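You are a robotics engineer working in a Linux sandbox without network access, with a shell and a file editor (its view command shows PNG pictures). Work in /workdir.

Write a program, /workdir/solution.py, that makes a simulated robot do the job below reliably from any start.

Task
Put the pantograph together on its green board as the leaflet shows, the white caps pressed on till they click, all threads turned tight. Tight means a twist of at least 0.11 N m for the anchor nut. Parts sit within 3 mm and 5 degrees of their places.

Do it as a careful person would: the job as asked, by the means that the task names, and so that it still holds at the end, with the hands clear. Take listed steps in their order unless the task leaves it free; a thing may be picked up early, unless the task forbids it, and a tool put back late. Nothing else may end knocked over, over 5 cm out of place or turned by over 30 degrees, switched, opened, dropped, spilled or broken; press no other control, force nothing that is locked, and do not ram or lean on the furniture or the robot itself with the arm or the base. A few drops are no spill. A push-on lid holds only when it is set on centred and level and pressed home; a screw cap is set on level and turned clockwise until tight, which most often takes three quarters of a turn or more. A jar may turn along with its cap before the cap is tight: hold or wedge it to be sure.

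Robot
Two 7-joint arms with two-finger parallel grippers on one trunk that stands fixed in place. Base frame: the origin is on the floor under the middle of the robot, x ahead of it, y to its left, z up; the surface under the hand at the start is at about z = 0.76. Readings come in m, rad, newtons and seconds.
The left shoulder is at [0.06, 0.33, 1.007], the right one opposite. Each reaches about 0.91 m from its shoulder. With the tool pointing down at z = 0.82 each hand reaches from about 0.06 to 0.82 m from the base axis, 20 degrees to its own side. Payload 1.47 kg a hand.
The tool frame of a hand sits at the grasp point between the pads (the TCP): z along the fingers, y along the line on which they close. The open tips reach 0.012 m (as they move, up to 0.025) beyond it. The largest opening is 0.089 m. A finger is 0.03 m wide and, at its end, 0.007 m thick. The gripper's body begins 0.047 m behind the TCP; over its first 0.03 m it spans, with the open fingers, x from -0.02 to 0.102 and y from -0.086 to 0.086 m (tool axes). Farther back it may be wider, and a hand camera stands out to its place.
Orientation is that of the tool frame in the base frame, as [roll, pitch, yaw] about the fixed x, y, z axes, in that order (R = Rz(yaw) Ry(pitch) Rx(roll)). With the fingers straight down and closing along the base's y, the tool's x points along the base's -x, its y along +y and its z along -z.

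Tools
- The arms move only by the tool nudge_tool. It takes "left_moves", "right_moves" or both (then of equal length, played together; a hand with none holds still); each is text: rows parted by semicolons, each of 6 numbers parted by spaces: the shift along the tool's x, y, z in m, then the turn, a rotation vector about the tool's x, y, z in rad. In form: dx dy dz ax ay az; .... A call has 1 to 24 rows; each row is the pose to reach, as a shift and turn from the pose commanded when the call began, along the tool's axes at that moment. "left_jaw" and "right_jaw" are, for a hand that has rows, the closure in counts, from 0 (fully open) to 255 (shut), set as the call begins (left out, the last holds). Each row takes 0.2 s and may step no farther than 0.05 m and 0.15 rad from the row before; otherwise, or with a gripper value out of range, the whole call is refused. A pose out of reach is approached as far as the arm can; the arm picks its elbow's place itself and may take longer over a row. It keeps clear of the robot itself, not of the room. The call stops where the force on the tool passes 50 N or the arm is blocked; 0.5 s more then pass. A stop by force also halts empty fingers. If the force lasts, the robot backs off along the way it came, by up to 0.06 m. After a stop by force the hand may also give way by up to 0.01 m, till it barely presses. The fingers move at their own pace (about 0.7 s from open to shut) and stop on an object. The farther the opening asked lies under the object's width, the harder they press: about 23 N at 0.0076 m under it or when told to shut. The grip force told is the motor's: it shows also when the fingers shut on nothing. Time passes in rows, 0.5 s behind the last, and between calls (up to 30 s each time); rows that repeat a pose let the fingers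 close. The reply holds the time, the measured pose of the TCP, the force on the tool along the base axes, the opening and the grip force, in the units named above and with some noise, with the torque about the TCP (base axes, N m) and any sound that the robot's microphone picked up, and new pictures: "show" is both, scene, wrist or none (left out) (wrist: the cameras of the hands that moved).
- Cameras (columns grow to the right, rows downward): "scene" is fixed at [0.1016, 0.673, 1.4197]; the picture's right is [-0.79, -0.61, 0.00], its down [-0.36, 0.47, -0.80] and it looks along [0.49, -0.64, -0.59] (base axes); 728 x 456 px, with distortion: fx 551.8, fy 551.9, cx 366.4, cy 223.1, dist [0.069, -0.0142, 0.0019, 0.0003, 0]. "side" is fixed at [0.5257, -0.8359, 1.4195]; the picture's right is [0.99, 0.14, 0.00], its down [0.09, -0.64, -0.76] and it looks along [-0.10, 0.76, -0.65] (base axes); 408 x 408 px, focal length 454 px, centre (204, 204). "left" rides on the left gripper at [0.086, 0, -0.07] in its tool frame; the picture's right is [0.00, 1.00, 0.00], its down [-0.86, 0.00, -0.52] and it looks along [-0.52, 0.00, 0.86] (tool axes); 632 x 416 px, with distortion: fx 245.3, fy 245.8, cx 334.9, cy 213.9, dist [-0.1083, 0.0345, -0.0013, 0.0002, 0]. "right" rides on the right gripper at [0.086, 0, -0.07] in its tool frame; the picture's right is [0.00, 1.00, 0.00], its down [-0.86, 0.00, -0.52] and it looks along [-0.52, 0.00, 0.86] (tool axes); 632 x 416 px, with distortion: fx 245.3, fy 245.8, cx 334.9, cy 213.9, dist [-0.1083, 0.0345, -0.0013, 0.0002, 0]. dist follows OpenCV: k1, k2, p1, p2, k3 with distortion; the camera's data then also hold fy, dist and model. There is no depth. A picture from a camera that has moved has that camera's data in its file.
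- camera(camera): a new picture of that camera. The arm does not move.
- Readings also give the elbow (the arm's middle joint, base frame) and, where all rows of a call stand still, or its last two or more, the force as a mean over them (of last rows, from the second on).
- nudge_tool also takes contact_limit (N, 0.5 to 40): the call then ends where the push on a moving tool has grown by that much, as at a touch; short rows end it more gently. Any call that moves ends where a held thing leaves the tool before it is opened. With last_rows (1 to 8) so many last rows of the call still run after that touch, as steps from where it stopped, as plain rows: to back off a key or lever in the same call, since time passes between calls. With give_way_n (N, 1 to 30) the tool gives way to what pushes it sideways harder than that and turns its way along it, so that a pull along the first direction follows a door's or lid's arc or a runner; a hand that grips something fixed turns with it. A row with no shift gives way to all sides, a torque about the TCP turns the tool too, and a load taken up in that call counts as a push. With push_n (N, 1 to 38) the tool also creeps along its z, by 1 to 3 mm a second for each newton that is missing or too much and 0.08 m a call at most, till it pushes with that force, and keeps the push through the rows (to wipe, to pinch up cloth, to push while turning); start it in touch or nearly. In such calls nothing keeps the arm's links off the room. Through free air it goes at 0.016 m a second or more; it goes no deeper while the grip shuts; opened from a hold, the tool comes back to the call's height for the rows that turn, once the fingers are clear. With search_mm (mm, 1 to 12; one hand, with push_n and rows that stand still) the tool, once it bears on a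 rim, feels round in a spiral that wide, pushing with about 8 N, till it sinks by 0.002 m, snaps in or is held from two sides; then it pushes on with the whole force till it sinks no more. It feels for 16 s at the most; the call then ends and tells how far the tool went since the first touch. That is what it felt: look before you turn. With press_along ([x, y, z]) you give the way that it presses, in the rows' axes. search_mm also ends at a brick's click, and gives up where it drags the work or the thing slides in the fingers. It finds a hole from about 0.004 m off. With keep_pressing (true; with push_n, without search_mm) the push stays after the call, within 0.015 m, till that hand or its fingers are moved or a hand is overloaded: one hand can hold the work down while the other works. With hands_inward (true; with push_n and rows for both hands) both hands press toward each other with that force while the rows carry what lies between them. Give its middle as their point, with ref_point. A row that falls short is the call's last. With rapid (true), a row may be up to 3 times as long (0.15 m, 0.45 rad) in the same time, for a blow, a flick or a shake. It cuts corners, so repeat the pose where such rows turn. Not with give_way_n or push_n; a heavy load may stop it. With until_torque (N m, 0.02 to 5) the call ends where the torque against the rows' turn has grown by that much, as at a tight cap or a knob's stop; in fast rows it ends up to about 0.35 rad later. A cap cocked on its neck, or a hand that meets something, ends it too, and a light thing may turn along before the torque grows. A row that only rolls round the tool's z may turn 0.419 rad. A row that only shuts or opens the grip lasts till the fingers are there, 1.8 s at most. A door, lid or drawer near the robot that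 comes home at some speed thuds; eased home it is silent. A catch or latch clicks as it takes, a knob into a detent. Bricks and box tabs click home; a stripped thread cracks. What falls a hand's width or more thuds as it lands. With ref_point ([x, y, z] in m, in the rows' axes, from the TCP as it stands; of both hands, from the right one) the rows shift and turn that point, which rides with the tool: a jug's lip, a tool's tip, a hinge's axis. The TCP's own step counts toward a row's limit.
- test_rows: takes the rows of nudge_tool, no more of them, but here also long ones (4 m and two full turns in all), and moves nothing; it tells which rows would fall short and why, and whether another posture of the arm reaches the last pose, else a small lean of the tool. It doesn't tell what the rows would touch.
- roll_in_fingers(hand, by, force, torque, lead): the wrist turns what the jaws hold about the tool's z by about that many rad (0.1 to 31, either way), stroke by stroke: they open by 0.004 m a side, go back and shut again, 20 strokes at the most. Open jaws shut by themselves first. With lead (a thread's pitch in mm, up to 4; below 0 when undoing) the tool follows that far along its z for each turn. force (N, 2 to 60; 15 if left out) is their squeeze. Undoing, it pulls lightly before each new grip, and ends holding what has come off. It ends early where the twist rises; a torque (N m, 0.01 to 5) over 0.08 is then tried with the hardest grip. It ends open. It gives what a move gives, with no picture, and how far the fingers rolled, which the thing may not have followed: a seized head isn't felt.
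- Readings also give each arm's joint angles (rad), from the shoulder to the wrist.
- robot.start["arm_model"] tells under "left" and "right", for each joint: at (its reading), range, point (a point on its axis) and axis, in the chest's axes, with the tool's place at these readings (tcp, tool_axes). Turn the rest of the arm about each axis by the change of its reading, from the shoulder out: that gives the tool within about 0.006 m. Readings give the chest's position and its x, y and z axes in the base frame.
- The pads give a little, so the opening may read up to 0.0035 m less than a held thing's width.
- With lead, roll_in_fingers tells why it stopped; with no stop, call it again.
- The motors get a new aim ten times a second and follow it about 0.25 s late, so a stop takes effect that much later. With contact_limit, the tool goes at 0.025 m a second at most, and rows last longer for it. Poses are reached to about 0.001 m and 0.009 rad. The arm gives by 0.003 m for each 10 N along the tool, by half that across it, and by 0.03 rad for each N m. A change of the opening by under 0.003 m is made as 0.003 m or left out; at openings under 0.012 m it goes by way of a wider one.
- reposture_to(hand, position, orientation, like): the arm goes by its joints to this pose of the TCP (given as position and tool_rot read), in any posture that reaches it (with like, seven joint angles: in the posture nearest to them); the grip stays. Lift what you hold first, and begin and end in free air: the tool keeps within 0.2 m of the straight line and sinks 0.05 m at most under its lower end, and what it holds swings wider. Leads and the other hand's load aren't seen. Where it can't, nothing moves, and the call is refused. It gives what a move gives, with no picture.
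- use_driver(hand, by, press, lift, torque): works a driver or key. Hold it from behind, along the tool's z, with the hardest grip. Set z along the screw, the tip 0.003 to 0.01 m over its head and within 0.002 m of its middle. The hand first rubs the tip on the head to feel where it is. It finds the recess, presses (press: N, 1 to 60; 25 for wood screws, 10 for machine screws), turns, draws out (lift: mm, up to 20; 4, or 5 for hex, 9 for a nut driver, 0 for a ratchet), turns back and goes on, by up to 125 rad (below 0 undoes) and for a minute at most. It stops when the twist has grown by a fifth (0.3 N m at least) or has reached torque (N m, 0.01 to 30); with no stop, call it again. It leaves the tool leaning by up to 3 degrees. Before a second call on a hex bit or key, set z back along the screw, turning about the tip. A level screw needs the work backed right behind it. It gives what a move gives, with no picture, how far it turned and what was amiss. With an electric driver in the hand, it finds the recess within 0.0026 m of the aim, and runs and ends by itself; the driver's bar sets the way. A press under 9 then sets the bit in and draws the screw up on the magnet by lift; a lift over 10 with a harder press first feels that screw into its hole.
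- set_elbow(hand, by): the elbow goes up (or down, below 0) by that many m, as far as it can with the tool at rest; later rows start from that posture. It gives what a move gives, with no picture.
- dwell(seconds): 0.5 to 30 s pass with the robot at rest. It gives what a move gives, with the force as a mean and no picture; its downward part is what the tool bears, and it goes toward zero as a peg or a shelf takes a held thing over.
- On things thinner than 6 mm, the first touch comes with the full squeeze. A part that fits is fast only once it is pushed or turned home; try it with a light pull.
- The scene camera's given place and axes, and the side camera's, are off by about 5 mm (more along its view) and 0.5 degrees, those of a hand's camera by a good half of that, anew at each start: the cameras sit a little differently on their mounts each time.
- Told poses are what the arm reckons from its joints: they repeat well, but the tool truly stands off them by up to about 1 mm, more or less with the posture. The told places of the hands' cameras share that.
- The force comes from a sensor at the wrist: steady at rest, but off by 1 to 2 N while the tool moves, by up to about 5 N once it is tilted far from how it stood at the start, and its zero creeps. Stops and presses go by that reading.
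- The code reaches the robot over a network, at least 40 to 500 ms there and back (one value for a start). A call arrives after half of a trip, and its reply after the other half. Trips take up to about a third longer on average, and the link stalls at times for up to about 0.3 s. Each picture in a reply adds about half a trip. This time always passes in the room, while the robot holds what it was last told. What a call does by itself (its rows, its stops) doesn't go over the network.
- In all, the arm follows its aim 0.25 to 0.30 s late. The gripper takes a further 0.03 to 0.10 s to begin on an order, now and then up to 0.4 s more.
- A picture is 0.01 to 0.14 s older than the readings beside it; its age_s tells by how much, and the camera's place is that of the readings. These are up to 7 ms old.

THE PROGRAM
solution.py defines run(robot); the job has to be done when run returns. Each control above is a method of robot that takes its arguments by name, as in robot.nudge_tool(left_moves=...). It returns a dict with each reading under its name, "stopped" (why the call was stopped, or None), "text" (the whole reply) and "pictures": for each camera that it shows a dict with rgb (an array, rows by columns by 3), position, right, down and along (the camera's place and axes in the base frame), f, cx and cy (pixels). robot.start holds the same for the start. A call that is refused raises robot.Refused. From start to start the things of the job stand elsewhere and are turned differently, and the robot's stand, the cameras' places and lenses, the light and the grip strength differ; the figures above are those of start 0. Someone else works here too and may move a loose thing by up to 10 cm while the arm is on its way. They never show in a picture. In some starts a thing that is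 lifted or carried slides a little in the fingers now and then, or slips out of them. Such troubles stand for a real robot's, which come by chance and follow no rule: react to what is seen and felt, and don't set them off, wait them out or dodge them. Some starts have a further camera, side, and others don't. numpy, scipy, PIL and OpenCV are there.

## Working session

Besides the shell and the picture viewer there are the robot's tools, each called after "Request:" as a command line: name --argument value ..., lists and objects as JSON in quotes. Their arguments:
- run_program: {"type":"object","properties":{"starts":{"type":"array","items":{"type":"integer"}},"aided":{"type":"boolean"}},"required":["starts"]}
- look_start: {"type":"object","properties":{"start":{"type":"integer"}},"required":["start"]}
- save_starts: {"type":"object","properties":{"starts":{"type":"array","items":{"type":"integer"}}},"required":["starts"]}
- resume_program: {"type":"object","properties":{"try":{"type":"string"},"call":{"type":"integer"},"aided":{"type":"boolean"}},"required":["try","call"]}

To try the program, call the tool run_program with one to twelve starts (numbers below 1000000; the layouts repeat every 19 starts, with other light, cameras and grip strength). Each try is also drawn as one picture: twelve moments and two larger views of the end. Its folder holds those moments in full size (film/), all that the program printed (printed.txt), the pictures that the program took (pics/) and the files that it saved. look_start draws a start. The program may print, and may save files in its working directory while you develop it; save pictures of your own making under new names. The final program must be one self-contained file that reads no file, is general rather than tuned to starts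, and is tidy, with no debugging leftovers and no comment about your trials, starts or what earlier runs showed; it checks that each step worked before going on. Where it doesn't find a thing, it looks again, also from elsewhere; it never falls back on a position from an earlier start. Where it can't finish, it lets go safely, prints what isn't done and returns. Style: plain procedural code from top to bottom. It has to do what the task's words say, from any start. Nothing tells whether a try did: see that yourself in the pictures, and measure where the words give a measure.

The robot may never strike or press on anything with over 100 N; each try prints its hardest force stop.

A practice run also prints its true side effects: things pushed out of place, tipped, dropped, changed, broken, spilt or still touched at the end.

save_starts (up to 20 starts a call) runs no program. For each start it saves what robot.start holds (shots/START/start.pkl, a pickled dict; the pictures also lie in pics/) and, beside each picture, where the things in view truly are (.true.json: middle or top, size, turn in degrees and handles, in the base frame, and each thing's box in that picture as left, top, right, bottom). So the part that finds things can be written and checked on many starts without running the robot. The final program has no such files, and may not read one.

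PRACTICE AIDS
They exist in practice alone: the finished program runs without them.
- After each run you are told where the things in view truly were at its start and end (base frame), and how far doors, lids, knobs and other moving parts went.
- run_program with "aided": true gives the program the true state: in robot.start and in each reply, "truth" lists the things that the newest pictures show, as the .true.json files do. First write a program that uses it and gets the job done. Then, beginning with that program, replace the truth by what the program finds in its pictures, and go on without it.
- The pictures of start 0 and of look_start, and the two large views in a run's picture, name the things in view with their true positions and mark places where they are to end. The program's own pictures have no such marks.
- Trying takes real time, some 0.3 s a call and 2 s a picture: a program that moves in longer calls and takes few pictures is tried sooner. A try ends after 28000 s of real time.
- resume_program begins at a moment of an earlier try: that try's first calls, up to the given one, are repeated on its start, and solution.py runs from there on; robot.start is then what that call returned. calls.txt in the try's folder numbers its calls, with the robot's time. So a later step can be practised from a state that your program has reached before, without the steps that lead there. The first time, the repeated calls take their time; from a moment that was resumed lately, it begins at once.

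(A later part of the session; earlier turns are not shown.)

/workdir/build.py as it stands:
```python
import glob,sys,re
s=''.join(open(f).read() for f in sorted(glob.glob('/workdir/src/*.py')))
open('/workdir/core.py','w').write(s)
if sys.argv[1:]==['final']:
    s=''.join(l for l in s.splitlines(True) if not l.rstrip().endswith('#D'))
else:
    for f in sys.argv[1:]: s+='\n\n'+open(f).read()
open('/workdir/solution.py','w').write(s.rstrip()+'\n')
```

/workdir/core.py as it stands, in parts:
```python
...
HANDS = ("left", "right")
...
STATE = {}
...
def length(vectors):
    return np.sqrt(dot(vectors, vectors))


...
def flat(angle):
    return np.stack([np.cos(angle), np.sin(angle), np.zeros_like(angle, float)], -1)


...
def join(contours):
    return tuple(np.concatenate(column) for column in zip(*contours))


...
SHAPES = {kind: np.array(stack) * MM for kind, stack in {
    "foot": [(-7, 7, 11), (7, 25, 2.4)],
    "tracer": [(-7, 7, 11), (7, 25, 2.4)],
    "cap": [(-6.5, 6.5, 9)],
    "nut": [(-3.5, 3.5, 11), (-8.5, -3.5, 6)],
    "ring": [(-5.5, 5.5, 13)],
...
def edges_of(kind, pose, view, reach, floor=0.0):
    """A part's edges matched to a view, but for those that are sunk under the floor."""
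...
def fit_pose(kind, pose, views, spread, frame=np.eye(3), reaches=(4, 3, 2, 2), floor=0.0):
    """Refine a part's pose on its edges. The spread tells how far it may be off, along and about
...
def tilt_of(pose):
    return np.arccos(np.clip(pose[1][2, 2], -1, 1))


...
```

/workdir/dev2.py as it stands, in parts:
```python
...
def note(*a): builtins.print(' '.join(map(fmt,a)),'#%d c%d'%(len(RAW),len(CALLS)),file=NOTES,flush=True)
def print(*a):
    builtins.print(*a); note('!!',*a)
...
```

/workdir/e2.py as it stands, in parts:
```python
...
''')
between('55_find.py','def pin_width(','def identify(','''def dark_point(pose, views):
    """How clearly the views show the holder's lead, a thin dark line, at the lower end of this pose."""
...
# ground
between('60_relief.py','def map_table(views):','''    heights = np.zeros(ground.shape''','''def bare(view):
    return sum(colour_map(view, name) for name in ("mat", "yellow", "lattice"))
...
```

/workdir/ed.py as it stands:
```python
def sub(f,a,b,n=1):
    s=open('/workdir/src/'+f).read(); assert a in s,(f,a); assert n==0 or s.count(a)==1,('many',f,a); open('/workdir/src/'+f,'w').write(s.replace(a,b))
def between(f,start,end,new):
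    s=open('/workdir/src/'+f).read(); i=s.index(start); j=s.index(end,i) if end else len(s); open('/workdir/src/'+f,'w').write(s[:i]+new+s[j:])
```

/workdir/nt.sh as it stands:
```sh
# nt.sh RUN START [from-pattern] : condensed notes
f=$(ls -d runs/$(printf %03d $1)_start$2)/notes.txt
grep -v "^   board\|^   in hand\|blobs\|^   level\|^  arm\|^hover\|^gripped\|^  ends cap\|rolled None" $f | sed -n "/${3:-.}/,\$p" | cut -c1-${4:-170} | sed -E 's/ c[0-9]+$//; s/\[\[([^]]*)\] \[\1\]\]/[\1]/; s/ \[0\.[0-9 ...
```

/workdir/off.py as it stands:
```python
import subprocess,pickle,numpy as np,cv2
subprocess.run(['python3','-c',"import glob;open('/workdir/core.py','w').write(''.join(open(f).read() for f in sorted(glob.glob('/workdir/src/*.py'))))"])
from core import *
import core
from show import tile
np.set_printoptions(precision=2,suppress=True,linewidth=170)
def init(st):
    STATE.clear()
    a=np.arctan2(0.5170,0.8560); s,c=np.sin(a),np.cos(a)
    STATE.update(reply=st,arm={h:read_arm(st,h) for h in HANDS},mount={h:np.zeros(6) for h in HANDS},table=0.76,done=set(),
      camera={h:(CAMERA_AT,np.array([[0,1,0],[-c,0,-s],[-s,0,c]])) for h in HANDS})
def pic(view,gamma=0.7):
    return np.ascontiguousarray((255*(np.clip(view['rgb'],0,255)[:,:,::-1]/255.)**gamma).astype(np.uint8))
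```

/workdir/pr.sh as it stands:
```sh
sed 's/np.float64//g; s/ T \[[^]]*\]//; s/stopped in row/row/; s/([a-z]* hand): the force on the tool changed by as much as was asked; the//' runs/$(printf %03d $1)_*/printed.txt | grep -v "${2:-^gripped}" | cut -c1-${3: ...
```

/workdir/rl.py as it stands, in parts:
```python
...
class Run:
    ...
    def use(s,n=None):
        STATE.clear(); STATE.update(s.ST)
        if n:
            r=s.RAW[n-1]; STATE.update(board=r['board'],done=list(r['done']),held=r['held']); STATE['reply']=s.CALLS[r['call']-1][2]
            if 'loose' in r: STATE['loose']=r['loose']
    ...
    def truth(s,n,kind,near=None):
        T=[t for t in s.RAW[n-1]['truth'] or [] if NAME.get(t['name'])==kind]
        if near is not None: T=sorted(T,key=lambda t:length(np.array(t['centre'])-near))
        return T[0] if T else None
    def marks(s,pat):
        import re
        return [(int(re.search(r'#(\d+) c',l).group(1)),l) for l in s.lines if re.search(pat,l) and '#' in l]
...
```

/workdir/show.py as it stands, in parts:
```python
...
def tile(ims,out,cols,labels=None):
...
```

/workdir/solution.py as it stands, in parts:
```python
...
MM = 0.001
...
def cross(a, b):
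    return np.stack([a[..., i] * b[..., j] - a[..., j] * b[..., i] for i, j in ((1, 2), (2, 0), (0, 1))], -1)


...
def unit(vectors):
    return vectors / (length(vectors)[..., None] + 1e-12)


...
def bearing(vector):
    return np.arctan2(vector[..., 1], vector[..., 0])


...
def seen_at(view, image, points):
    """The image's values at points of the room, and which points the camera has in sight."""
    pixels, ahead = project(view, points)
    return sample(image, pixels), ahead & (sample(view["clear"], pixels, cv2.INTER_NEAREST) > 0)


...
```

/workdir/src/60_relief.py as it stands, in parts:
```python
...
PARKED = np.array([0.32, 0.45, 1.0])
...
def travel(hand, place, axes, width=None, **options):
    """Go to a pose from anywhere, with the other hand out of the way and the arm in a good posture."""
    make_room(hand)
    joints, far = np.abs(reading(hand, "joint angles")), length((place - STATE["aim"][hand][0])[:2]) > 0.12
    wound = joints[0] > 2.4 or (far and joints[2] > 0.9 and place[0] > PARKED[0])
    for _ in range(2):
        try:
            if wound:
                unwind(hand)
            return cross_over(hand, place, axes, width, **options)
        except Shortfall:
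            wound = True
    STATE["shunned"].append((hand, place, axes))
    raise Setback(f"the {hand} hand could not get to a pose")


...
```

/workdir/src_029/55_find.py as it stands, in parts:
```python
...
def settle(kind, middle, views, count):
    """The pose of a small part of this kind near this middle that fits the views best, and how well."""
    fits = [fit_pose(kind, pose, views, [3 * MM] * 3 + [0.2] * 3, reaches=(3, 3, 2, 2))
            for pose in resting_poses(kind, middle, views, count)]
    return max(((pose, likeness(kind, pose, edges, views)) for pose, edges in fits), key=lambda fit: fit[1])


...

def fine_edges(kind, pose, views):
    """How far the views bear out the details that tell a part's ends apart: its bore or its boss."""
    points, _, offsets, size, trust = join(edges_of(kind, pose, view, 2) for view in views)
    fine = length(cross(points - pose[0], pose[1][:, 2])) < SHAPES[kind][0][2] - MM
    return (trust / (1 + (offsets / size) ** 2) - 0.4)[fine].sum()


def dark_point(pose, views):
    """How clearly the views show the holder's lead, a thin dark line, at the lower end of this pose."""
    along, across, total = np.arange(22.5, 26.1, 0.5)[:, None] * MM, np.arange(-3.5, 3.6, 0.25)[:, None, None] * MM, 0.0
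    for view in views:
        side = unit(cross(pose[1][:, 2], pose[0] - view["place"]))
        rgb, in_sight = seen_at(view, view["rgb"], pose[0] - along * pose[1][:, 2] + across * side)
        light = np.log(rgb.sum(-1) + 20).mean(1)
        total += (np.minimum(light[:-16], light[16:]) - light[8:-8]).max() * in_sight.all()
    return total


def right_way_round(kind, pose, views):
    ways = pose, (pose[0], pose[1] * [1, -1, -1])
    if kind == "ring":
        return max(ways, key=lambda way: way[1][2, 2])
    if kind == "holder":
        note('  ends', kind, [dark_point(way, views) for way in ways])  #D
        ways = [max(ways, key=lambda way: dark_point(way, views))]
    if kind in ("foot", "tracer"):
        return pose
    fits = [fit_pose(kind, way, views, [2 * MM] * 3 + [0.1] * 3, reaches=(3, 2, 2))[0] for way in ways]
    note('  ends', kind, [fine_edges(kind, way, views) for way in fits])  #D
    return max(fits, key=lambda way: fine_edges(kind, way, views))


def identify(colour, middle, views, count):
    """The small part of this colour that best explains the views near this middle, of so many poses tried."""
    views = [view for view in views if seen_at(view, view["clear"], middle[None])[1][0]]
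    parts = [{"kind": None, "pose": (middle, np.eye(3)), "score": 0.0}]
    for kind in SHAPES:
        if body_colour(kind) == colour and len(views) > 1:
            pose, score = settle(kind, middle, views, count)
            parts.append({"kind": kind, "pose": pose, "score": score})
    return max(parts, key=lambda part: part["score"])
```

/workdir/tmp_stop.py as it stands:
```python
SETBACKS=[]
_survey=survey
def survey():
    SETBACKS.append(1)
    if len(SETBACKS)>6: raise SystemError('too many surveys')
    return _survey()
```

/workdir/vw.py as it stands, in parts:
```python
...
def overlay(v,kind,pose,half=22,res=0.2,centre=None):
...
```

```bash
cd /workdir && cat > e1.py <<'E'
from ed import *
between('55_find.py','def dark_point(','def right_way_round','''def blunter_on_top(pose, views):
    """The holder's upper pin ends square and its lower one in a point. This is how much more of their
    bright metal the views show at the corners of the upper end of this pose than of the lower."""
    along = np.outer([1, -1], np.arange(20.5, 22.6, 0.5) * MM)[..., None] * pose[1][:, 2]
    across = np.outer([1, -1], np.array([1.5, 2, 2.5, 3.75, 4.4, 5]) * MM).reshape(-1, 1, 1, 1)
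    total = 0.0
    for view in views:
        side = unit(cross(pose[1][:, 2], pose[0] - view["place"]))
        rgb, in_sight = seen_at(view, view["rgb"], pose[0] + along + across * side)
        upper, lower = np.tile([1, 1, 1, -1, -1, -1], 2) @ rgb.min(-1).mean(-1)
        total += (upper - lower) * in_sight.all()
    return total


''')
sub('55_find.py','''        note('  ends', kind, [dark_point(way, views) for way in ways])  #D
        ways = [max(ways, key=lambda way: dark_point(way, views))]
''','''        note('  ends', kind, [blunter_on_top(pose, [view]) for view in views])  #D
        ways = [max(ways, key=lambda way: blunter_on_top(way, views))]
''')
E
python3 e1.py; cat > t.py <<'E'
from rl import *
R=Run(29,9)
for n in (238,245,252,259):
    R.use(n); V=[R.view(m) for m in range(n-4,n+1)]; t=R.truth(n,'holder')
    pose,sc=settle('holder',np.array(t['centre']),V,8)
    print(n,t['yaw']-90,np.degrees(bearing(pose[1][:,2])).round(),np.round([blunter_on_top(pose,[v]) for v in V]))
E
python3 t.py; python3 build.py dev2.py tmp_stop.py; python3 -m pyflakes solution.py 2>/dev/null | head
```

```text
238 -174.0 -174.0 [155. 244. 230. 117. 259.]
245 75.0 74.0 [ 97.  73.  12. 203. 285.]
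252 -105.0 73.0 [ -93.  -76.  -78. -250. -301.]
259 75.0 74.0 [106.  13.  56. 177. 280.]
```

Request:
run_program --starts '[57,62,67,69,71,75]' --aided true

```text
start 57: the program ran to its end; ended at 1531 s after 399 calls; force stops 0; side effects: none; picture: runs/030_start57/film.png
truly, at the start (base frame, m): setting board middle [0.588, -0.025, 0.778], turned -91.0 degrees; pivot foot middle [0.654, -0.432, 0.778], turned 52.0 degrees; pivot foot middle [0.555, -0.394, 0.782], turned -88.0 degrees; pivot foot middle [0.563, -0.325, 0.782], turned 91.0 degrees; tracer foot middle [0.695, -0.282, 0.782], turned 74.0 degrees; long arm middle [0.579, 0.363, 0.776], turned -2.0 degrees; long arm middle [0.577, 0.313, 0.776], turned -2.0 degrees; short arm middle [0.576, 0.263, 0.776], turned -2.0 degrees; short arm middle [0.575, 0.213, 0.776], turned -2.0 degrees; lead holder middle [0.624, -0.274, 0.773], turned 8.0 degrees; ring weight middle [0.596, -0.377, 0.771], turned 175.0 degrees; pivot cap middle [0.592, -0.213, 0.77], turned 93.0 degrees; pivot cap middle [0.448, -0.304, 0.772], turned 22.0 degrees; pivot cap middle [0.535, -0.261, 0.772], turned 90.0 degrees; pivot cap middle [0.484, -0.347, 0.772], turned 88.0 degrees; anchor nut middle [0.54, -0.209, 0.77], turned -1.0 degrees
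truly, at the end (base frame, m): setting board middle [0.588, -0.026, 0.778], turned -91.0 degrees; pivot foot middle [0.59, -0.091, 0.783], turned 164.0 degrees; pivot foot middle [0.671, -0.027, 0.783], turned 87.0 degrees; pivot foot middle [0.593, 0.039, 0.783], turned 120.0 degrees; tracer foot middle [0.511, -0.024, 0.783], turned 88.0 degrees; long arm middle [0.589, -0.09, 0.788], turned 38.0 degrees; long arm middle [0.592, 0.04, 0.783], turned -40.0 degrees; short arm middle [0.551, 0.008, 0.788], turned 38.0 degrees; short arm middle [0.55, -0.057, 0.783], turned -40.0 degrees; lead holder middle [0.508, -0.154, 0.798], turned 85.0 degrees; ring weight middle [0.509, -0.154, 0.813], turned -170.0 degrees; pivot cap middle [0.593, 0.039, 0.798], turned -5.0 degrees; pivot cap middle [0.59, -0.091, 0.798], turned 53.0 degrees; pivot cap middle [0.671, -0.027, 0.798], turned 140.0 degrees; pivot cap middle [0.511, -0.024, 0.798], turned 54.0 degrees; anchor nut middle [0.514, 0.106, 0.792], turned -28.0 degrees
The pantograph is put together.
cpu 110 wall 818 sim 1531.2 pictures 211 calls 399

start 62: the program ran to its end; ended at 1598 s after 392 calls; force stops 0; side effects: none; picture: runs/030_start62/film.png
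truly, at the start (base frame, m): setting board middle [0.676, -0.02, 0.778], turned -91.0 degrees; pivot foot middle [0.683, -0.245, 0.782], turned 121.0 degrees; pivot foot middle [0.694, -0.394, 0.782], turned -47.0 degrees; pivot foot middle [0.835, -0.292, 0.771], turned -90.0 degrees; tracer foot middle [0.552, -0.416, 0.782], turned 57.0 degrees; long arm middle [0.665, 0.35, 0.776], turned 5.0 degrees; long arm middle [0.669, 0.3, 0.776], turned 5.0 degrees; short arm middle [0.673, 0.25, 0.776], turned 5.0 degrees; short arm middle [0.677, 0.201, 0.776], turned 5.0 degrees; lead holder middle [0.77, -0.343, 0.773], turned -105.0 degrees; ring weight middle [0.673, -0.335, 0.771], turned -14.0 degrees; pivot cap middle [0.82, -0.21, 0.766], turned -119.0 degrees; pivot cap middle [0.619, -0.352, 0.772], turned 97.0 degrees; pivot cap middle [0.787, -0.39, 0.772], turned -147.0 degrees; pivot cap middle [0.558, -0.359, 0.772], turned -102.0 degrees; anchor nut middle [0.581, -0.287, 0.772], turned -175.0 degrees
truly, at the end (base frame, m): setting board middle [0.676, -0.02, 0.778], turned -90.0 degrees; pivot foot middle [0.68, 0.046, 0.783], turned 149.0 degrees; pivot foot middle [0.759, -0.02, 0.783], turned -15.0 degrees; pivot foot middle [0.678, -0.085, 0.783], turned -87.0 degrees; tracer foot middle [0.599, -0.019, 0.783], turned 97.0 degrees; long arm middle [0.678, -0.085, 0.788], turned -141.0 degrees; long arm middle [0.68, 0.045, 0.783], turned -40.0 degrees; short arm middle [0.638, -0.052, 0.783], turned -40.0 degrees; short arm middle [0.639, 0.014, 0.788], turned 39.0 degrees; lead holder middle [0.599, -0.15, 0.798], turned -79.0 degrees; ring weight middle [0.599, -0.15, 0.813], turned 29.0 degrees; pivot cap middle [0.759, -0.02, 0.798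], turned -103.0 degrees; pivot cap middle [0.599, -0.019, 0.798], turned -174.0 degrees; pivot cap middle [0.68, 0.046, 0.798], turned -115.0 degrees; pivot cap middle [0.678, -0.085, 0.798], turned -88.0 degrees; anchor nut middle [0.6, 0.111, 0.792], turned -68.0 degrees
ring: a ring is not where it was seen
The pantograph is put together.
cpu 178 wall 909 sim 1597.7 pictures 225 calls 392

start 67: the program ran to its end; ended at 1806 s after 441 calls; force stops 0; side effects: none; picture: runs/030_start67/film.png
truly, at the start (base frame, m): setting board middle [0.466, 0.069, 0.778], turned -93.0 degrees; pivot foot middle [0.511, -0.259, 0.782], turned -129.0 degrees; pivot foot middle [0.518, -0.303, 0.782], turned 37.0 degrees; pivot foot middle [0.378, -0.246, 0.782], turned -153.0 degrees; tracer foot middle [0.574, -0.333, 0.778], turned 85.0 degrees; long arm middle [0.46, 0.439, 0.776], turned 2.0 degrees; long arm middle [0.462, 0.389, 0.776], turned 2.0 degrees; short arm middle [0.464, 0.339, 0.776], turned 2.0 degrees; short arm middle [0.466, 0.289, 0.776], turned 2.0 degrees; lead holder middle [0.431, -0.192, 0.773], turned -161.0 degrees; ring weight middle [0.443, -0.236, 0.771], turned 149.0 degrees; pivot cap middle [0.588, -0.283, 0.772], turned 175.0 degrees; pivot cap middle [0.328, -0.283, 0.769], turned -79.0 degrees; pivot cap middle [0.586, -0.201, 0.772], turned 41.0 degrees; pivot cap middle [0.444, -0.333, 0.766], turned -132.0 degrees; anchor nut middle [0.331, -0.31, 0.767], turned 104.0 degrees
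truly, at the end (base frame, m): setting board middle [0.466, 0.07, 0.778], turned -92.0 degrees; pivot foot middle [0.466, 0.005, 0.783], turned -19.0 degrees; pivot foot middle [0.549, 0.067, 0.783], turned 41.0 degrees; pivot foot middle [0.472, 0.135, 0.783], turned -151.0 degrees; tracer foot middle [0.389, 0.074, 0.783], turned -145.0 degrees; long arm middle [0.466, 0.006, 0.788], turned 37.0 degrees; long arm middle [0.471, 0.135, 0.783], turned -42.0 degrees; short arm middle [0.427, 0.039, 0.783], turned -42.0 degrees; short arm middle [0.43, 0.105, 0.788], turned 37.0 degrees; lead holder middle [0.384, -0.056, 0.798], turned -169.0 degrees; ring weight middle [0.384, -0.055, 0.813], turned 177.0 degrees; pivot cap middle [0.466, 0.005, 0.798], turned -123.0 degrees; pivot cap middle [0.472, 0.135, 0.798], turned -96.0 degrees; pivot cap middle [0.549, 0.067, 0.798], turned 68.0 degrees; pivot cap middle [0.389, 0.074, 0.798], turned -165.0 degrees; anchor nut middle [0.394, 0.203, 0.792], turned 159.0 degrees
foot right: a foot is not where it was seen
The pantograph is put together.
cpu 268 wall 1073 sim 1806.0 pictures 241 calls 441

start 69: the program ran to its end; ended at 1682 s after 422 calls; force stops 0; side effects: none; picture: runs/030_start69/film.png
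truly, at the start (base frame, m): setting board middle [0.443, 0.029, 0.778], turned -90.0 degrees; pivot foot middle [0.388, -0.245, 0.782], turned 125.0 degrees; pivot foot middle [0.531, -0.258, 0.782], turned -70.0 degrees; pivot foot middle [0.414, -0.297, 0.782], turned -96.0 degrees; tracer foot middle [0.589, -0.394, 0.771], turned 6.0 degrees; long arm middle [0.454, 0.393, 0.776], turned 3.0 degrees; long arm middle [0.457, 0.343, 0.776], turned 3.0 degrees; short arm middle [0.46, 0.293, 0.776], turned 3.0 degrees; short arm middle [0.463, 0.244, 0.776], turned 3.0 degrees; lead holder middle [0.618, -0.158, 0.767], turned -76.0 degrees; ring weight middle [0.419, -0.367, 0.771], turned 31.0 degrees; pivot cap middle [0.371, -0.31, 0.772], turned 96.0 degrees; pivot cap middle [0.33, -0.336, 0.766], turned 122.0 degrees; pivot cap middle [0.573, -0.274, 0.772], turned -76.0 degrees; pivot cap middle [0.523, -0.301, 0.772], turned 161.0 degrees; anchor nut middle [0.474, -0.243, 0.772], turned 64.0 degrees
truly, at the end (base frame, m): setting board middle [0.444, 0.029, 0.778], turned -90.0 degrees; pivot foot middle [0.527, 0.029, 0.783], turned -133.0 degrees; pivot foot middle [0.447, 0.094, 0.783], turned 33.0 degrees; pivot foot middle [0.447, -0.036, 0.783], turned -9.0 degrees; tracer foot middle [0.367, 0.029, 0.783], turned 45.0 degrees; long arm middle [0.447, -0.036, 0.788], turned 39.0 degrees; long arm middle [0.447, 0.094, 0.783], turned -39.0 degrees; short arm middle [0.407, 0.061, 0.788], turned 39.0 degrees; short arm middle [0.407, -0.004, 0.783], turned -39.0 degrees; lead holder middle [0.367, -0.101, 0.798], turned 134.0 degrees; ring weight middle [0.367, -0.101, 0.813], turned 47.0 degrees; pivot cap middle [0.367, 0.029, 0.798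], turned 116.0 degrees; pivot cap middle [0.447, 0.094, 0.798], turned 163.0 degrees; pivot cap middle [0.527, 0.029, 0.798], turned -33.0 degrees; pivot cap middle [0.447, -0.036, 0.798], turned -169.0 degrees; anchor nut middle [0.366, 0.159, 0.792], turned 111.0 degrees
foot tracer: a tracer is not where it was seen
The left arm keeps its posture: it found no way there; nothing moved
ring: a part slipped out of the right hand
The pantograph is put together.
cpu 162 wall 924 sim 1681.5 pictures 243 calls 421

start 71: the program ran to its end; ended at 1964 s after 483 calls; force stops 0; side effects: none; picture: runs/030_start71/film.png
truly, at the start (base frame, m): setting board middle [0.68, 0.12, 0.778], turned -90.0 degrees; pivot foot middle [0.714, -0.125, 0.782], turned 162.0 degrees; pivot foot middle [0.632, -0.199, 0.782], turned -40.0 degrees; pivot foot middle [0.723, -0.214, 0.782], turned -63.0 degrees; tracer foot middle [0.785, -0.284, 0.778], turned -90.0 degrees; long arm middle [0.675, 0.491, 0.776], turned 1.0 degrees; long arm middle [0.676, 0.441, 0.776], turned 1.0 degrees; short arm middle [0.676, 0.391, 0.776], turned 1.0 degrees; short arm middle [0.677, 0.341, 0.776], turned 1.0 degrees; lead holder middle [0.718, -0.179, 0.773], turned -106.0 degrees; ring weight middle [0.658, -0.281, 0.769], turned -97.0 degrees; pivot cap middle [0.789, -0.092, 0.772], turned 142.0 degrees; pivot cap middle [0.542, -0.21, 0.772], turned -161.0 degrees; pivot cap middle [0.669, -0.131, 0.772], turned 164.0 degrees; pivot cap middle [0.641, -0.093, 0.772], turned 159.0 degrees; anchor nut middle [0.541, -0.075, 0.772], turned 7.0 degrees
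truly, at the end (base frame, m): setting board middle [0.68, 0.12, 0.778], turned -90.0 degrees; pivot foot middle [0.683, 0.055, 0.783], turned -107.0 degrees; pivot foot middle [0.763, 0.12, 0.783], turned -16.0 degrees; pivot foot middle [0.682, 0.185, 0.783], turned -61.0 degrees; tracer foot middle [0.603, 0.12, 0.783], turned -17.0 degrees; long arm middle [0.683, 0.056, 0.788], turned 39.0 degrees; long arm middle [0.683, 0.185, 0.783], turned -39.0 degrees; short arm middle [0.643, 0.087, 0.783], turned -39.0 degrees; short arm middle [0.643, 0.153, 0.788], turned 40.0 degrees; lead holder middle [0.603, -0.01, 0.798], turned 94.0 degrees; ring weight middle [0.604, -0.01, 0.813], turned -126.0 degrees; pivot cap middle [0.683, 0.055, 0.798], turned 148.0 degrees; pivot cap middle [0.682, 0.185, 0.798], turned -157.0 degrees; pivot cap middle [0.603, 0.12, 0.798], turned -167.0 degrees; pivot cap middle [0.763, 0.12, 0.798], turned -179.0 degrees; anchor nut middle [0.603, 0.25, 0.792], turned 24.0 degrees
foot left: a part slipped out of the left hand
foot right: a part slipped out of the left hand
foot right: a part slipped out of the right hand
ring: a ring is not where it was seen
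The pantograph is put together.
cpu 174 wall 1001 sim 1963.8 pictures 286 calls 483

start 75: the program ran to its end; ended at 1400 s after 353 calls; force stops 0; side effects: none; picture: runs/030_start75/film.png
truly, at the start (base frame, m): setting board middle [0.648, -0.033, 0.778], turned 85.0 degrees; pivot foot middle [0.714, -0.401, 0.782], turned -154.0 degrees; pivot foot middle [0.528, -0.416, 0.782], turned 129.0 degrees; pivot foot middle [0.611, -0.361, 0.782], turned 56.0 degrees; tracer foot middle [0.667, -0.369, 0.782], turned 107.0 degrees; long arm middle [0.632, 0.356, 0.776], turned -1.0 degrees; long arm middle [0.631, 0.306, 0.776], turned -1.0 degrees; short arm middle [0.631, 0.256, 0.776], turned -1.0 degrees; short arm middle [0.63, 0.206, 0.776], turned -1.0 degrees; lead holder middle [0.718, -0.325, 0.773], turned 176.0 degrees; ring weight middle [0.497, -0.317, 0.771], turned -80.0 degrees; pivot cap middle [0.603, -0.267, 0.772], turned -179.0 degrees; pivot cap middle [0.628, -0.321, 0.772], turned 22.0 degrees; pivot cap middle [0.506, -0.24, 0.772], turned 139.0 degrees; pivot cap middle [0.737, -0.231, 0.772], turned 125.0 degrees; anchor nut middle [0.477, -0.392, 0.766], turned -176.0 degrees
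truly, at the end (base frame, m): setting board middle [0.647, -0.034, 0.778], turned 85.0 degrees; pivot foot middle [0.639, -0.098, 0.783], turned -133.0 degrees; pivot foot middle [0.565, -0.026, 0.783], turned 169.0 degrees; pivot foot middle [0.65, 0.031, 0.783], turned 55.0 degrees; tracer foot middle [0.724, -0.041, 0.783], turned -132.0 degrees; long arm middle [0.651, 0.031, 0.788], turned 34.0 degrees; long arm middle [0.638, -0.098, 0.783], turned -45.0 degrees; short arm middle [0.681, -0.069, 0.788], turned 34.0 degrees; short arm middle [0.687, -0.004, 0.783], turned -44.0 degrees; lead holder middle [0.736, 0.089, 0.798], turned 19.0 degrees; ring weight middle [0.736, 0.089, 0.813], turned -128.0 degrees; pivot cap middle [0.565, -0.026, 0.798], turned -161.0 degrees; pivot cap middle [0.724, -0.041, 0.798], turned 59.0 degrees; pivot cap middle [0.639, -0.098, 0.798], turned 135.0 degrees; pivot cap middle [0.65, 0.031, 0.798], turned 107.0 degrees; anchor nut middle [0.712, -0.17, 0.792], turned -156.0 degrees
foot tracer: a tracer is not where it was seen
The pantograph is put together.
cpu 125 wall 756 sim 1400.3 pictures 211 calls 353
```

```bash
cd /workdir && cat > st.py <<'E'
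import sys,glob,re
for d in sorted(glob.glob('/workdir/runs/%03d_*'%int(sys.argv[1]))):
    try: L=open(d+'/notes.txt').read().split('\n')
    except Exception: continue
    out=[];n=0
    for l in L:
        if l.startswith('PLAN'): n=0; m=re.match(r'PLAN (.*?) (left|right) ([\d.]+)',l); cur=m.group(2)[0]
        elif l.startswith('SET DOWN'): out.append('SD')
        elif l.startswith('   touch'): n+=1
        elif l.startswith('   pressed'): w=l.split(); out.append('p%s%s'%(w[1],'+' if w[-3]!='0' else '-'))
        elif l.startswith('   rolled'): out.append('R' if 'twist' in l.split('[')[0] else 'r')
        elif l.startswith('check'):
            m=re.match(r'check (.*?) \[\[(.*?)\] \[(.*?)\]\] ([\d.]+) ([\d.]+) ([\d.]+)',l); v=[abs(float(x)) for x in (m.group(2)+' '+m.group(3)).split()]
            flag='' if max(v)<1.2 and float(m.group(5))>0.42 and float(m.group(6))>0.58 else '(%s e%s c%s)'%(m.group(2),m.group(5),m.group(6))
            out.append(m.group(1).replace('foot ','f').replace('cap ','c').replace('arm ','a')[:3]+':%d%s'%(n,flag))
        elif l.startswith('!!') and ':' in l: out.append('!'+l.split(':')[1].split('#')[0].strip()[:28]+'!')
    print(d.split('start')[1],' '.join(out))
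E
python3 st.py 30; ls runs/030_start57; tail -3 runs/030_start57/printed.txt | cut -c1-200; grep "rolled" runs/030_start57/notes.txt | tail -3 | cut -c1-400
```

```text
57 fle:1 fto:1 SD fri:1 ftr:1 a1:1 a2:4 a3:1 a4:7 SD p24- cle:1(0.2 0.1 1.9 e0.73 c0.84) p29+ cle:1 p24+ cto:1 p24+ cri:1 p24+ ctr:1 SD r r r R R nut:1 hol:1 rin:1
62 fle:1 fto:1 SD SD fri:1(-0.6 -0.5 -1.2 e0.56 c0.66) ftr:1 a1:1 a2:1 SD a3:1 a4:1 p24+ cle:1 p24+ cto:1 p24+ cri:1 p24+ ctr:1 r r r R R nut:1 SD hol:1 !a ring is not where it was s! rin:1
67 fle:1 fto:1 !a foot is not where it was s! fri:1 SD ftr:1 a1:1 a2:1 a3:1 a4:1 SD SD SD SD p24+ cle:1 p24+ cto:1 p24+ cri:2 p24+ ctr:1 SD r r r R R nut:1 SD hol:1 rin:1
69 fle:1 fto:1 fri:1 SD !a tracer is not where it was! SD ftr:1 a1:1 a2:2 a3:1 a4:5 p24+ cle:2 p24+ cto:1 p24+ cri:1 p24+ ctr:1 r r r R R nut:1 !it found no way there; nothi! hol:1 !a part slipped out of the ri! rin:0(0.3 -0.5 4.3 e0.30 c0.02) rin:1
71 !a part slipped out of the le! fle:0(0.0 0.0 -0.2 e0.24 c0.03) fle:1 fto:1 !a part slipped out of the le! fri:0(0.6 0.9 -0.6 e0.21 c0.16) SD !a part slipped out of the ri! fri:0(0.3 -0.1 -2.2 e0.24 c0.04) SD fri:1 SD ftr:1 a1:1 a2:1 a3:1(0.2 -0.7 1.2 e0.80 c0.82) a4:1 p24+ cle:1 p24+ cto:1 p24+ cri:1 p24+ ctr:2 r r r R R nut:1 hol:1 !a ring is not where it was s! rin:1
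75 fle:1 fto:1 fri:1 !a tracer is not where it was! ftr:1 a1:1 a2:1 a3:1 a4:1 p24+ cle:1 p24+ cto:1 p24+ cri:1 p24+ ctr:1 r r r R R nut:2 SD hol:1 rin:1
calls.txt
film
film.png
log.pkl
notes.txt
pics
printed.txt
solution.py
The pantograph is put together.
cpu 110 wall 818 sim 1531.2 pictures 211 calls 399
   rolled None [fingers rolled: 12.008 strokes: 5] [513.5 106.2 814.1] -1.34 #186 c352
   rolled the twist at the wrist rose to the torque asked for [fingers rolled: 1.972 strokes: 4] [513.5 106.0 813.7] -0.34 #186 c353
   rolled the twist at the wrist rose to the torque asked for [fingers rolled: 0.0 strokes: 2] [513.4 106.1 813.7] -0.33 #186 c354
```

View /workdir/runs/030_start75/film.png

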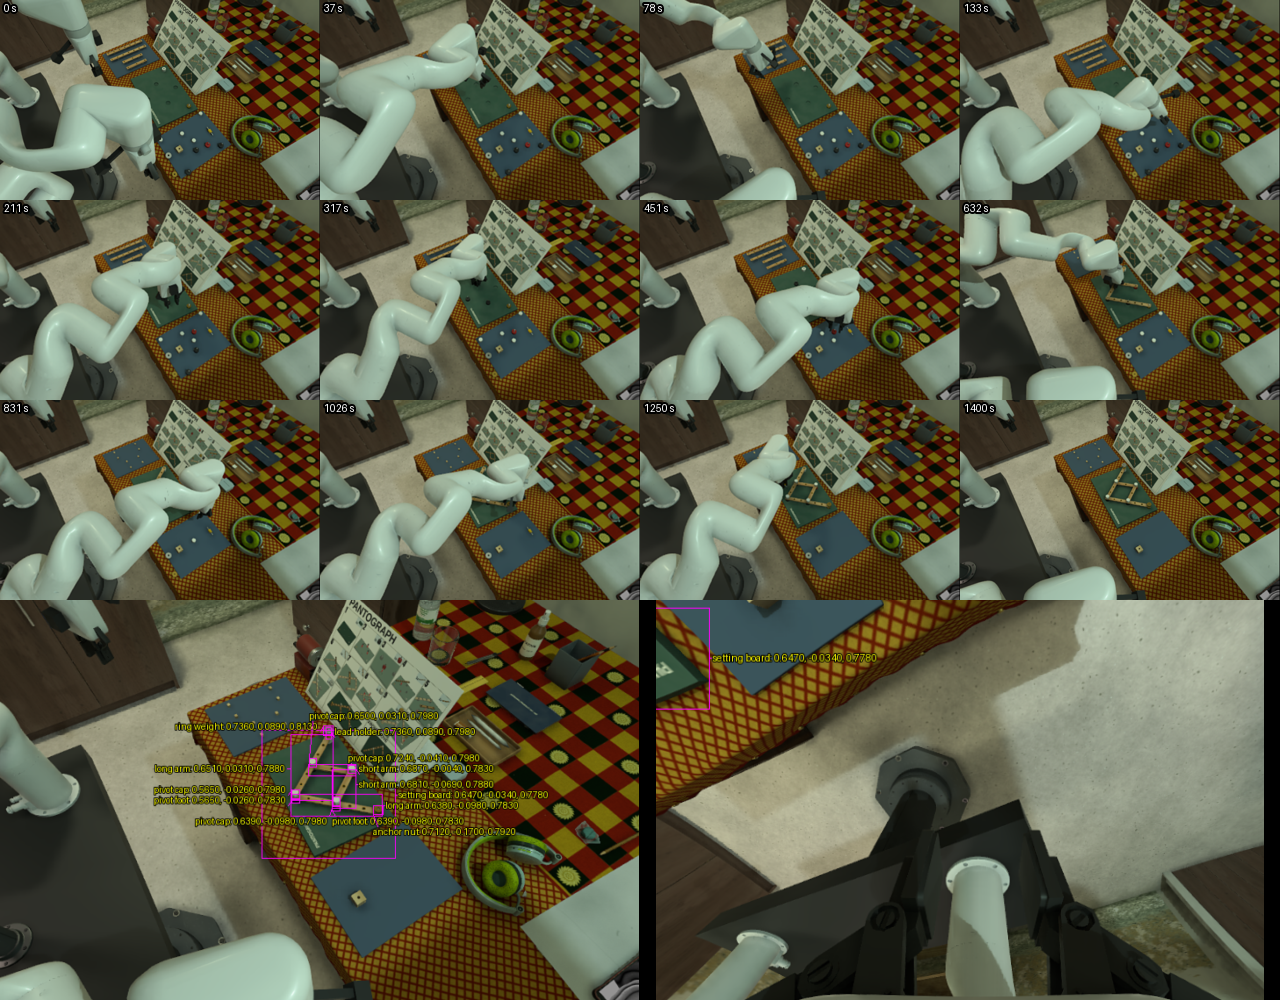

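```bash
cd /workdir && bash nt.sh 30 67 "check arm 4" 200 | head -12; grep "ends cap" runs/030_start67/notes.txt | head; bash nt.sh 30 69 "check foot right" 200 | grep -v found | head -10;  bash nt.sh 30 71 "check foot top" 200 | grep -v found | head -22
```

```text
check arm 4 [[-0.0 0.2 -0.3] [0.1 0.1 0.0]] 0.68 0.80 0.85 #136
inspect cap 1.21 [0.328 -0.283 0.769] 91.06 #139
SET DOWN cap left right 2.30 [-9.5 0.0 23.9] -0.00 [0.392 -0.164 0.775] 90.00 0.00 #139
inspect cap 1.15 [0.393 -0.163 0.775] 89.35 #144
SET DOWN cap left left 1.60 [0.0 0.0 22.0] 44.79 [0.392 -0.164 0.776] 25.21 3.68 #144
inspect cap 1.03 [0.388 -0.165 0.773] 179.08 #149
SET DOWN cap left left 5.01 [-9.5 0.0 25.0] -28.88 [0.392 -0.164 0.775] 90.00 8.68 #149
inspect cap 1.08 [0.395 -0.166 0.775] 84.24 #154
SET DOWN cap left right 1.76 [-5.0 0.0 22.0] -29.79 [0.392 -0.164 0.776] 25.21 3.53 #154
inspect cap 1.15 [0.398 -0.16 0.773] 0.69 #159
PLAN cap left right 0.28 [0.0 0.0 19.5] 0.00 45.00 0.00 1069.10 #159
   touch [-0.8 -0.0 1.0] [-0.4 -0.6 0.6] #163   pressed 24 [1.1 0.5 -1.3] 1 #163
  ends cap [8.99 2.18] #139 c219
  ends cap [5.15 5.35] #144 c234
  ends cap [0.00 7.33] #149 c251
  ends cap [-3.92 -0.30] #154 c268
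  ends cap [0.00 -14.40] #159 c280
  ends cap [0.00 -19.20] #169 c296
  ends cap [0.00 -18.88] #179 c313
  ends cap [0.00 -19.20] #190 c334
check foot right [-0.7 0.1 -0.4] 1.67 0.65 0.62 #62
inspect tracer 0.91 [0.587 -0.385 0.771] 92.25 #65
SET DOWN foot tracer right 2.11 [5.0 0.0 28.3] -0.00 [0.492 -0.336 0.777] 90.00 0.00 #65
inspect tracer 0.62 False False #70
!! foot tracer: a tracer is not where it was seen #70
survey board 0.97 #86
inspect tracer 1.00 [0.486 -0.325 0.777] 90.56 #89
SET DOWN foot tracer right 1.55 [0.0 0.0 21.9] 34.79 [0.484 -0.328 0.777] 25.21 0.70 #89
inspect tracer 1.10 [0.483 -0.33 0.773] 1.19 #94
PLAN foot tracer right 0.59 [0.0 0.0 22.9] 0.00 45.00 0.41 588.20 #94
check foot top [0.3 -0.8 0.4] 4.20 0.67 0.72 #76
inspect foot 0.98 [0.685 0.155 0.779] 1.25 #79
PLAN foot right left 0.69 [-5.0 0.0 22.9] 0.00 -30.00 0.49 468.30 #79
!! foot right: a part slipped out of the left hand #81
survey board 0.95 #97
check foot right [0.6 0.9 -0.6] 0.11 0.21 0.16 #100
inspect foot 0.88 [0.68 0.039 0.782] 89.43 #103
SET DOWN foot right right 1.66 [-5.0 0.0 21.9] 44.79 [0.604 0.036 0.783] 25.21 0.00 #103
!! foot right: a part slipped out of the right hand #105
survey board 0.96 #121
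check foot right [0.3 -0.1 -2.2] 3.04 0.24 0.04 #124
inspect foot 0.88 [0.539 0.049 0.77] 90.79 #127
SET DOWN foot right left 2.13 [-9.5 0.0 19.4] -19.79 [0.604 0.048 0.783] 25.21 3.15 #127
inspect foot 0.93 [0.606 0.05 0.778] 0.74 #132
PLAN foot right left 0.65 [0.0 0.0 23.9] 0.00 -30.00 0.00 809.20 #132
   touch [0.5 -0.0 -0.4] #136check foot right [-0.8 -0.3 -1.1] 1.53 0.66 0.64 #139
inspect tracer 0.92 [0.786 -0.282 0.77] 18.50 #142
SET DOWN foot tracer right 1.05 [0.0 0.0 22.9] 15.00 [0.7 -0.236 0.773] 0.00 0.00 #142
inspect tracer 0.99 [0.701 -0.237 0.772] 0.32 #147
PLAN foot tracer right 0.74 [-5.0 0.0 23.9] 5.00 45.00 0.45 916.30 #147
   touch [-0.1 0.3 -0.1] [0.1 0.7 1.0] #151check foot tracer [-0.0 -0.0 -0.6] 0.94 0.68 0.85 #154
inspect long 0.90 [0.675 0.44 0.777] 0.27 #157
```

```bash
cd /workdir && grep -n "inspect cap" runs/02[789]*/notes.txt runs/030*/notes.txt | awk '$(NF-5)>15 || $(NF-6)>15' | cut -c1-120 | head -20; cat > t.py <<'E'
from rl import *
import ds
def bore(pose,V):
    out=[]
    for end in (-1,1):
        n=end*pose[1][:,2]; c=pose[0]+6.5*MM*n; row=[]
        ring=flat(np.arange(12)*np.pi/6)@pose[1].T
        for v in V:
            cs=unit(v['place']-c)@n
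            if cs>0.15:
                a,b=(seen_at(v,v['rgb'],c+r*MM*ring)[0].mean(-1) for r in (1.2,5))
                row.append((round(cs,2),round(float(1-a.mean()/np.median(b)),2)))
        out.append(row)
    return out
ims=[]
def go(key,V,c):
    pose,sc=settle('cap',np.array(c),V,8); print(key,int(np.degrees(tilt_of(pose))),str(bore(pose,V)).replace('np.float64',''))
    ims.extend(overlay(v,None,pose,14,0.25) for v in V)
for r,s,ns in ((30,67,(139,144,149,154,159)),(30,57,[n for n,l in Run(30,57).marks('^inspect cap')[:1]]),(29,9,[n for n,l in Run(29,9).marks('^inspect cap') if float(l.split('] ')[1].split()[0])>20])):
    R=Run(r,s)
    for n in ns:
        R.use(n); l=[l for m,l in R.marks('^inspect cap') if m==n][0]; c=[float(x) for x in l.split('[')[1].split(']')[0].split()]
        go((s,n),[R.view(m) for m in range(n-2,n+1)],c)
tile(ims,'v/a.png',12)
E
python3 t.py
```

```text
runs/029_start9/notes.txt:162:inspect cap 1.07 [0.504 -0.332 0.769] 90.06 [0.13 0.13 0.13] #164 c269
runs/030_start57/notes.txt:147:inspect cap 1.12 [0.591 -0.212 0.771] 24.72 [0.13 0.13 0.13] #129 c230
runs/030_start67/notes.txt:125:inspect cap 1.21 [0.328 -0.283 0.769] 91.06 [0.13 0.13 0.13] #139 c219
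runs/030_start67/notes.txt:131:inspect cap 1.15 [0.393 -0.163 0.775] 89.35 [0.13 0.13 0.13] #144 c234
runs/030_start67/notes.txt:137:inspect cap 1.03 [0.388 -0.165 0.773] 179.08 [0.13 0.11 0.13] #149 c251
runs/030_start67/notes.txt:143:inspect cap 1.08 [0.395 -0.166 0.775] 84.24 [0.13 0.11 0.13] #154 c268
(67, 139) 90 [[], [((0.45), 0.33)]]
(67, 144) 90 [[((0.48), 0.41)], [((0.44), -0.01)]]
(67, 149) 0 [[], [((0.86), 0.73), ((0.72), 0.76), ((0.85), 0.83)]]
(67, 154) 95 [[((0.38), 0.0)], [((0.35), 0.28)]]
(67, 159) 0 [[], [((0.86), 0.01), ((0.78), 0.01), ((0.87), 0.0)]]
(57, 129) 25 [[], [((0.99), -0.0), ((0.8), 0.0), ((0.52), 0.0)]]
(9, 164) 90 [[((0.47), 0.2)], [((0.47), -0.0)]]
```

View /workdir/v/a.png

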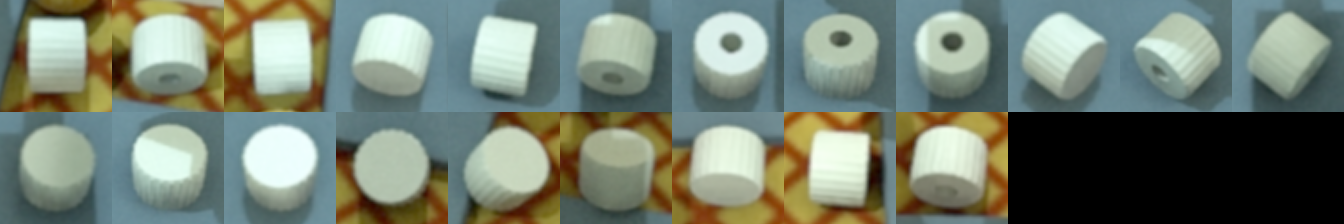

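```bash
cd /workdir && cat > e1.py <<'E'
from ed import *
between('55_find.py','def fine_edges(','def blunter_on_top','''def boss_edges(pose, views):
    """How far the views bear out the nut's boss and bore in this pose."""
    points, _, offsets, size, trust = join(edges_of("nut", pose, view, 2) for view in views)
    fine = length(cross(points - pose[0], pose[1][:, 2])) < SHAPES["nut"][0][2] - MM
    return (trust / (1 + (offsets / size) ** 2) - 0.4)[fine].sum()


def bore_below(pose, views):
    """How clearly the views show a cap's dark bore in the lower face of this pose, and none in the upper."""
    ring, total = flat(np.arange(12) * np.pi / 6) @ pose[1].T, 0.0
    for view, end in product(views, (-1, 1)):
        face = pose[0] + end * SHAPES["cap"][0][1] * pose[1][:, 2]
        if end * unit(view["place"] - face) @ pose[1][:, 2] > 0.25:
            inner, outer = (seen_at(view, view["rgb"], face + radius * ring)[0].mean(-1) for radius in (1.2 * MM, 5 * MM))
            total += end * (inner.mean() / (np.median(outer) + 1) - 0.9)
    return total


''')
between('55_find.py','def right_way_round(','def identify','''def right_way_round(kind, pose, views):
    """Of a pose and the same upside down, the one that the views bear out. Only the ring has no right way."""
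    ways = [pose, (pose[0], pose[1] * [1, -1, -1])]
    if kind in ("foot", "tracer"):
        return pose
    if kind == "ring":
        return max(ways, key=lambda way: way[1][2, 2])
    evidence = {"nut": boss_edges, "cap": bore_below, "holder": blunter_on_top}[kind]
    ways = [fit_pose(kind, way, views, [2 * MM] * 3 + [0.1] * 3, reaches=(3, 2, 2))[0] for way in ways]
    note('  ends', kind, [evidence(way, views) for way in ways])  #D
    return max(ways, key=lambda way: evidence(way, views))


''')
E
python3 e1.py; cat > t.py <<'E'
from rl import *
for st in (57,62,67,69,71,75):
    R=Run(30,st); print(st,[(i,k['hand'][0],round(r[k['hand']+'_gripper_force'])) for i,(n,k,r,a) in enumerate(R.CALLS) if n=='reposture_to'])
    for n,l in R.marks('^inspect (holder|nut) [01]'):
        R.use(n); kind=l.split()[1]; V=[R.view(m) for m in range(n-(4 if kind=='holder' else 2),n+1)]; c=np.array([float(x) for x in l.split('[')[1].split(']')[0].split()])
        core.note=lambda *a:print('   ',n,np.round(a[2],1),a[1],end='')
        pose=right_way_round(kind,settle(kind,c,V,8)[0],V); t=R.truth(n,kind); print('',t and (t['yaw']-90,t['tilt']),np.degrees([bearing(pose[1][:,2]),tilt_of(pose)]).round())
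E
python3 t.py
```

```text
57 [(3, 'r', 0), (17, 'l', 0), (38, 'r', 0), (343, 'l', 28), (362, 'r', 0)]
    177 [ 12.7 -29.8] nut (-91.0, 90) [87. 92.]
    182 [ -0.2 -48.5] nut (-128.0, 0) [176.   5.]
    194 [ 466.5 -675. ] holder (-82.0, 90) [-82.  90.]
62 [(5, 'r', 0), (17, 'l', 0), (39, 'r', 0), (337, 'r', 28), (369, 'l', 0)]
    170 [  2.1 -49.7] nut (-265.0, 0) [93.  1.]
    182 [ 772.6 -772.7] holder (-195.0, 90) [166.  91.]
    189 [ 286.1 -456.9] holder (-225.0, 90) [136.  90.]
67 [(5, 'r', 0), (16, 'l', 0), (42, 'r', 0), (225, 'r', 28), (388, 'l', 0)]
    200 [  1.  -24.6] nut (13.0, 8) [-171.   11.]
    205 [  1.2 -44.7] nut (37.0, 0) [140.   1.]
    217 [ 437.7 -622. ] holder (-251.0, 90) [110.  90.]
    224 [ 675.9 -793.8] holder (75.0, 90) [75. 90.]
69 [(3, 'r', 0), (16, 'l', 0), (42, 'r', 0), (112, 'r', 0), (375, 'r', 23), (390, 'l', 0)]
    190 [  2.6 -46.8] nut (-26.0, 0) [144.   1.]
    202 [1108.  -761.4] holder (-166.0, 90) [-166.   91.]
71 [(10, 'r', 0), (24, 'l', 0), (131, 'l', 0), (354, 'r', 0)]
    238 [  2.  -39.5] nut (-83.0, 0) [125.   3.]
    250 [ 700.2 -778.2] holder (-196.0, 90) [164.  91.]
75 [(6, 'r', 0), (19, 'l', 0), (37, 'r', 0)]
    174 [ -1.6 -53.6] nut (-266.0, 0) [161.   0.]
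    187 [ 606.2 -659.2] holder (86.0, 90) [86. 90.]
    194 [ 546.7 -536.3] holder (-255.0, 90) [105.  91.]
```

```bash
cd /workdir && cat > t.py <<'E'
from rl import *
for st,i0 in ((57,343),(62,337),(67,225),(69,375)):
    R=Run(30,st); h=R.CALLS[i0][1]['hand']; print(st,h)
    for i in (i0-10,i0-7,i0-5,i0-2,i0,i0+1):
        r=R.CALLS[i][2]; print('  ',i,np.round(r[h+'_position'],2),np.round(r[h+'_joint angles'],1),round(r[h+'_gripper_force']))
    J=np.array([c[2][hh+'_joint angles'] for c in R.CALLS for hh in HANDS]); print('   max',np.abs(J).max(0).round(1))
E
python3 t.py
```

```text
57 left
   333 [0.32 0.45 1.  ] [ 0.8 -1.1 -0.8  2.5 -0.7  1.6  0.7] 0
   336 [0.32 0.45 1.  ] [ 0.8 -1.1 -0.8  2.5 -0.7  1.6  0.7] 0
   338 [ 0.51 -0.09  0.84] [ 3.1 -1.4 -1.6  1.4 -1.4  1.6  0.7] 0
   341 [ 0.51 -0.09  0.84] [ 3.1 -1.4 -1.6  1.4 -1.4  1.6  0.7] 28
   343 [0.46 0.11 0.96] [ 0.5 -0.1 -0.   2.1 -0.   1.1 -0.2] 28
   344 [0.51 0.11 0.86] [ 0.5  0.2 -0.1  2.1  0.   0.8 -0.1] 28
   max [3.1 1.4 2.  2.8 1.4 1.8 2.8]
62 right
   327 [ 0.71 -0.33  0.84] [-0.   0.8  0.2  1.3 -0.5  1.1 -1.3] 0
   330 [ 0.68 -0.27  0.84] [ 0.1  0.9 -0.1  1.1  0.3  1.4  0.7] 0
   332 [ 0.7  -0.28  0.84] [ 1.   0.8 -1.   1.9 -0.5  0.3  1.7] 0
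   335 [ 0.7  -0.29  0.84] [ 1.   0.8 -1.   1.9 -0.5  0.3  1.7] 28
   337 [ 0.51 -0.3   0.96] [ 0.1 -0.1 -0.1  2.1 -0.   1.1  0.9] 28
   338 [ 0.62 -0.17  0.86] [0.  0.9 0.1 1.1 0.4 1.6 0.8] 28
   max [1.9 1.1 1.8 2.6 1.  1.7 2.4]
67 right
   215 [ 0.34 -0.32  0.84] [ 0.9 -0.6 -0.7  2.8 -0.9  1.  -0.9] 0
   218 [ 0.32 -0.25  0.84] [ 0.6 -0.5 -0.5  2.9  0.1  0.7  1.5] 0
   220 [ 0.33 -0.27  0.83] [ 1.  -0.7 -0.9  2.9 -0.7  0.9 -1. ] 0
   223 [ 0.33 -0.27  0.83] [ 1.  -0.7 -0.9  2.9 -0.7  0.9 -1. ] 27
   225 [ 0.5  -0.24  0.96] [ 0.3 -0.1 -0.1  2.1 -0.   1.1 -1.2] 28
   226 [ 0.4  -0.16  0.84] [ 0.3 -0.1  0.1  2.5  0.   0.7  0.2] 28
   max [2.4 1.3 2.4 3.  1.6 1.7 2.7]
69 right
   365 [ 0.32 -0.45  1.  ] [ 0.3 -0.8 -0.5  2.5 -0.4  1.4  0.4] 0
   368 [ 0.38 -0.36  0.84] [ 0.9 -0.1 -1.   2.5 -0.1  1.   0.1] 0
   370 [ 0.42 -0.37  0.83] [ 0.9 -0.2 -1.   2.6 -0.3  0.7  0.1] 0
   373 [ 0.42 -0.37  0.83] [ 0.9 -0.2 -1.   2.6 -0.3  0.7  0.1] 23
   375 [ 0.51 -0.38  0.96] [-0.1 -0.1 -0.   2.1 -0.   1.1 -0.1] 23
   376 [ 0.43 -0.22  0.91] [ 0.1 -0.2  0.1  2.4  0.   0.9 -0. ] 19
   max [2.5 1.3 2.5 3.  1.2 1.5 3.1]
```

```bash
cd /workdir && python3 - <<'E'
from ed import *
sub('60_relief.py','(far and joints[2] > 0.9 and place[0] > PARKED[0])','(far and joints[2] > (1.05 if STATE["held"] else 0.7) and place[0] > PARKED[0])')
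E
python3 build.py dev2.py tmp_stop.py
```

```text
(no output)
```

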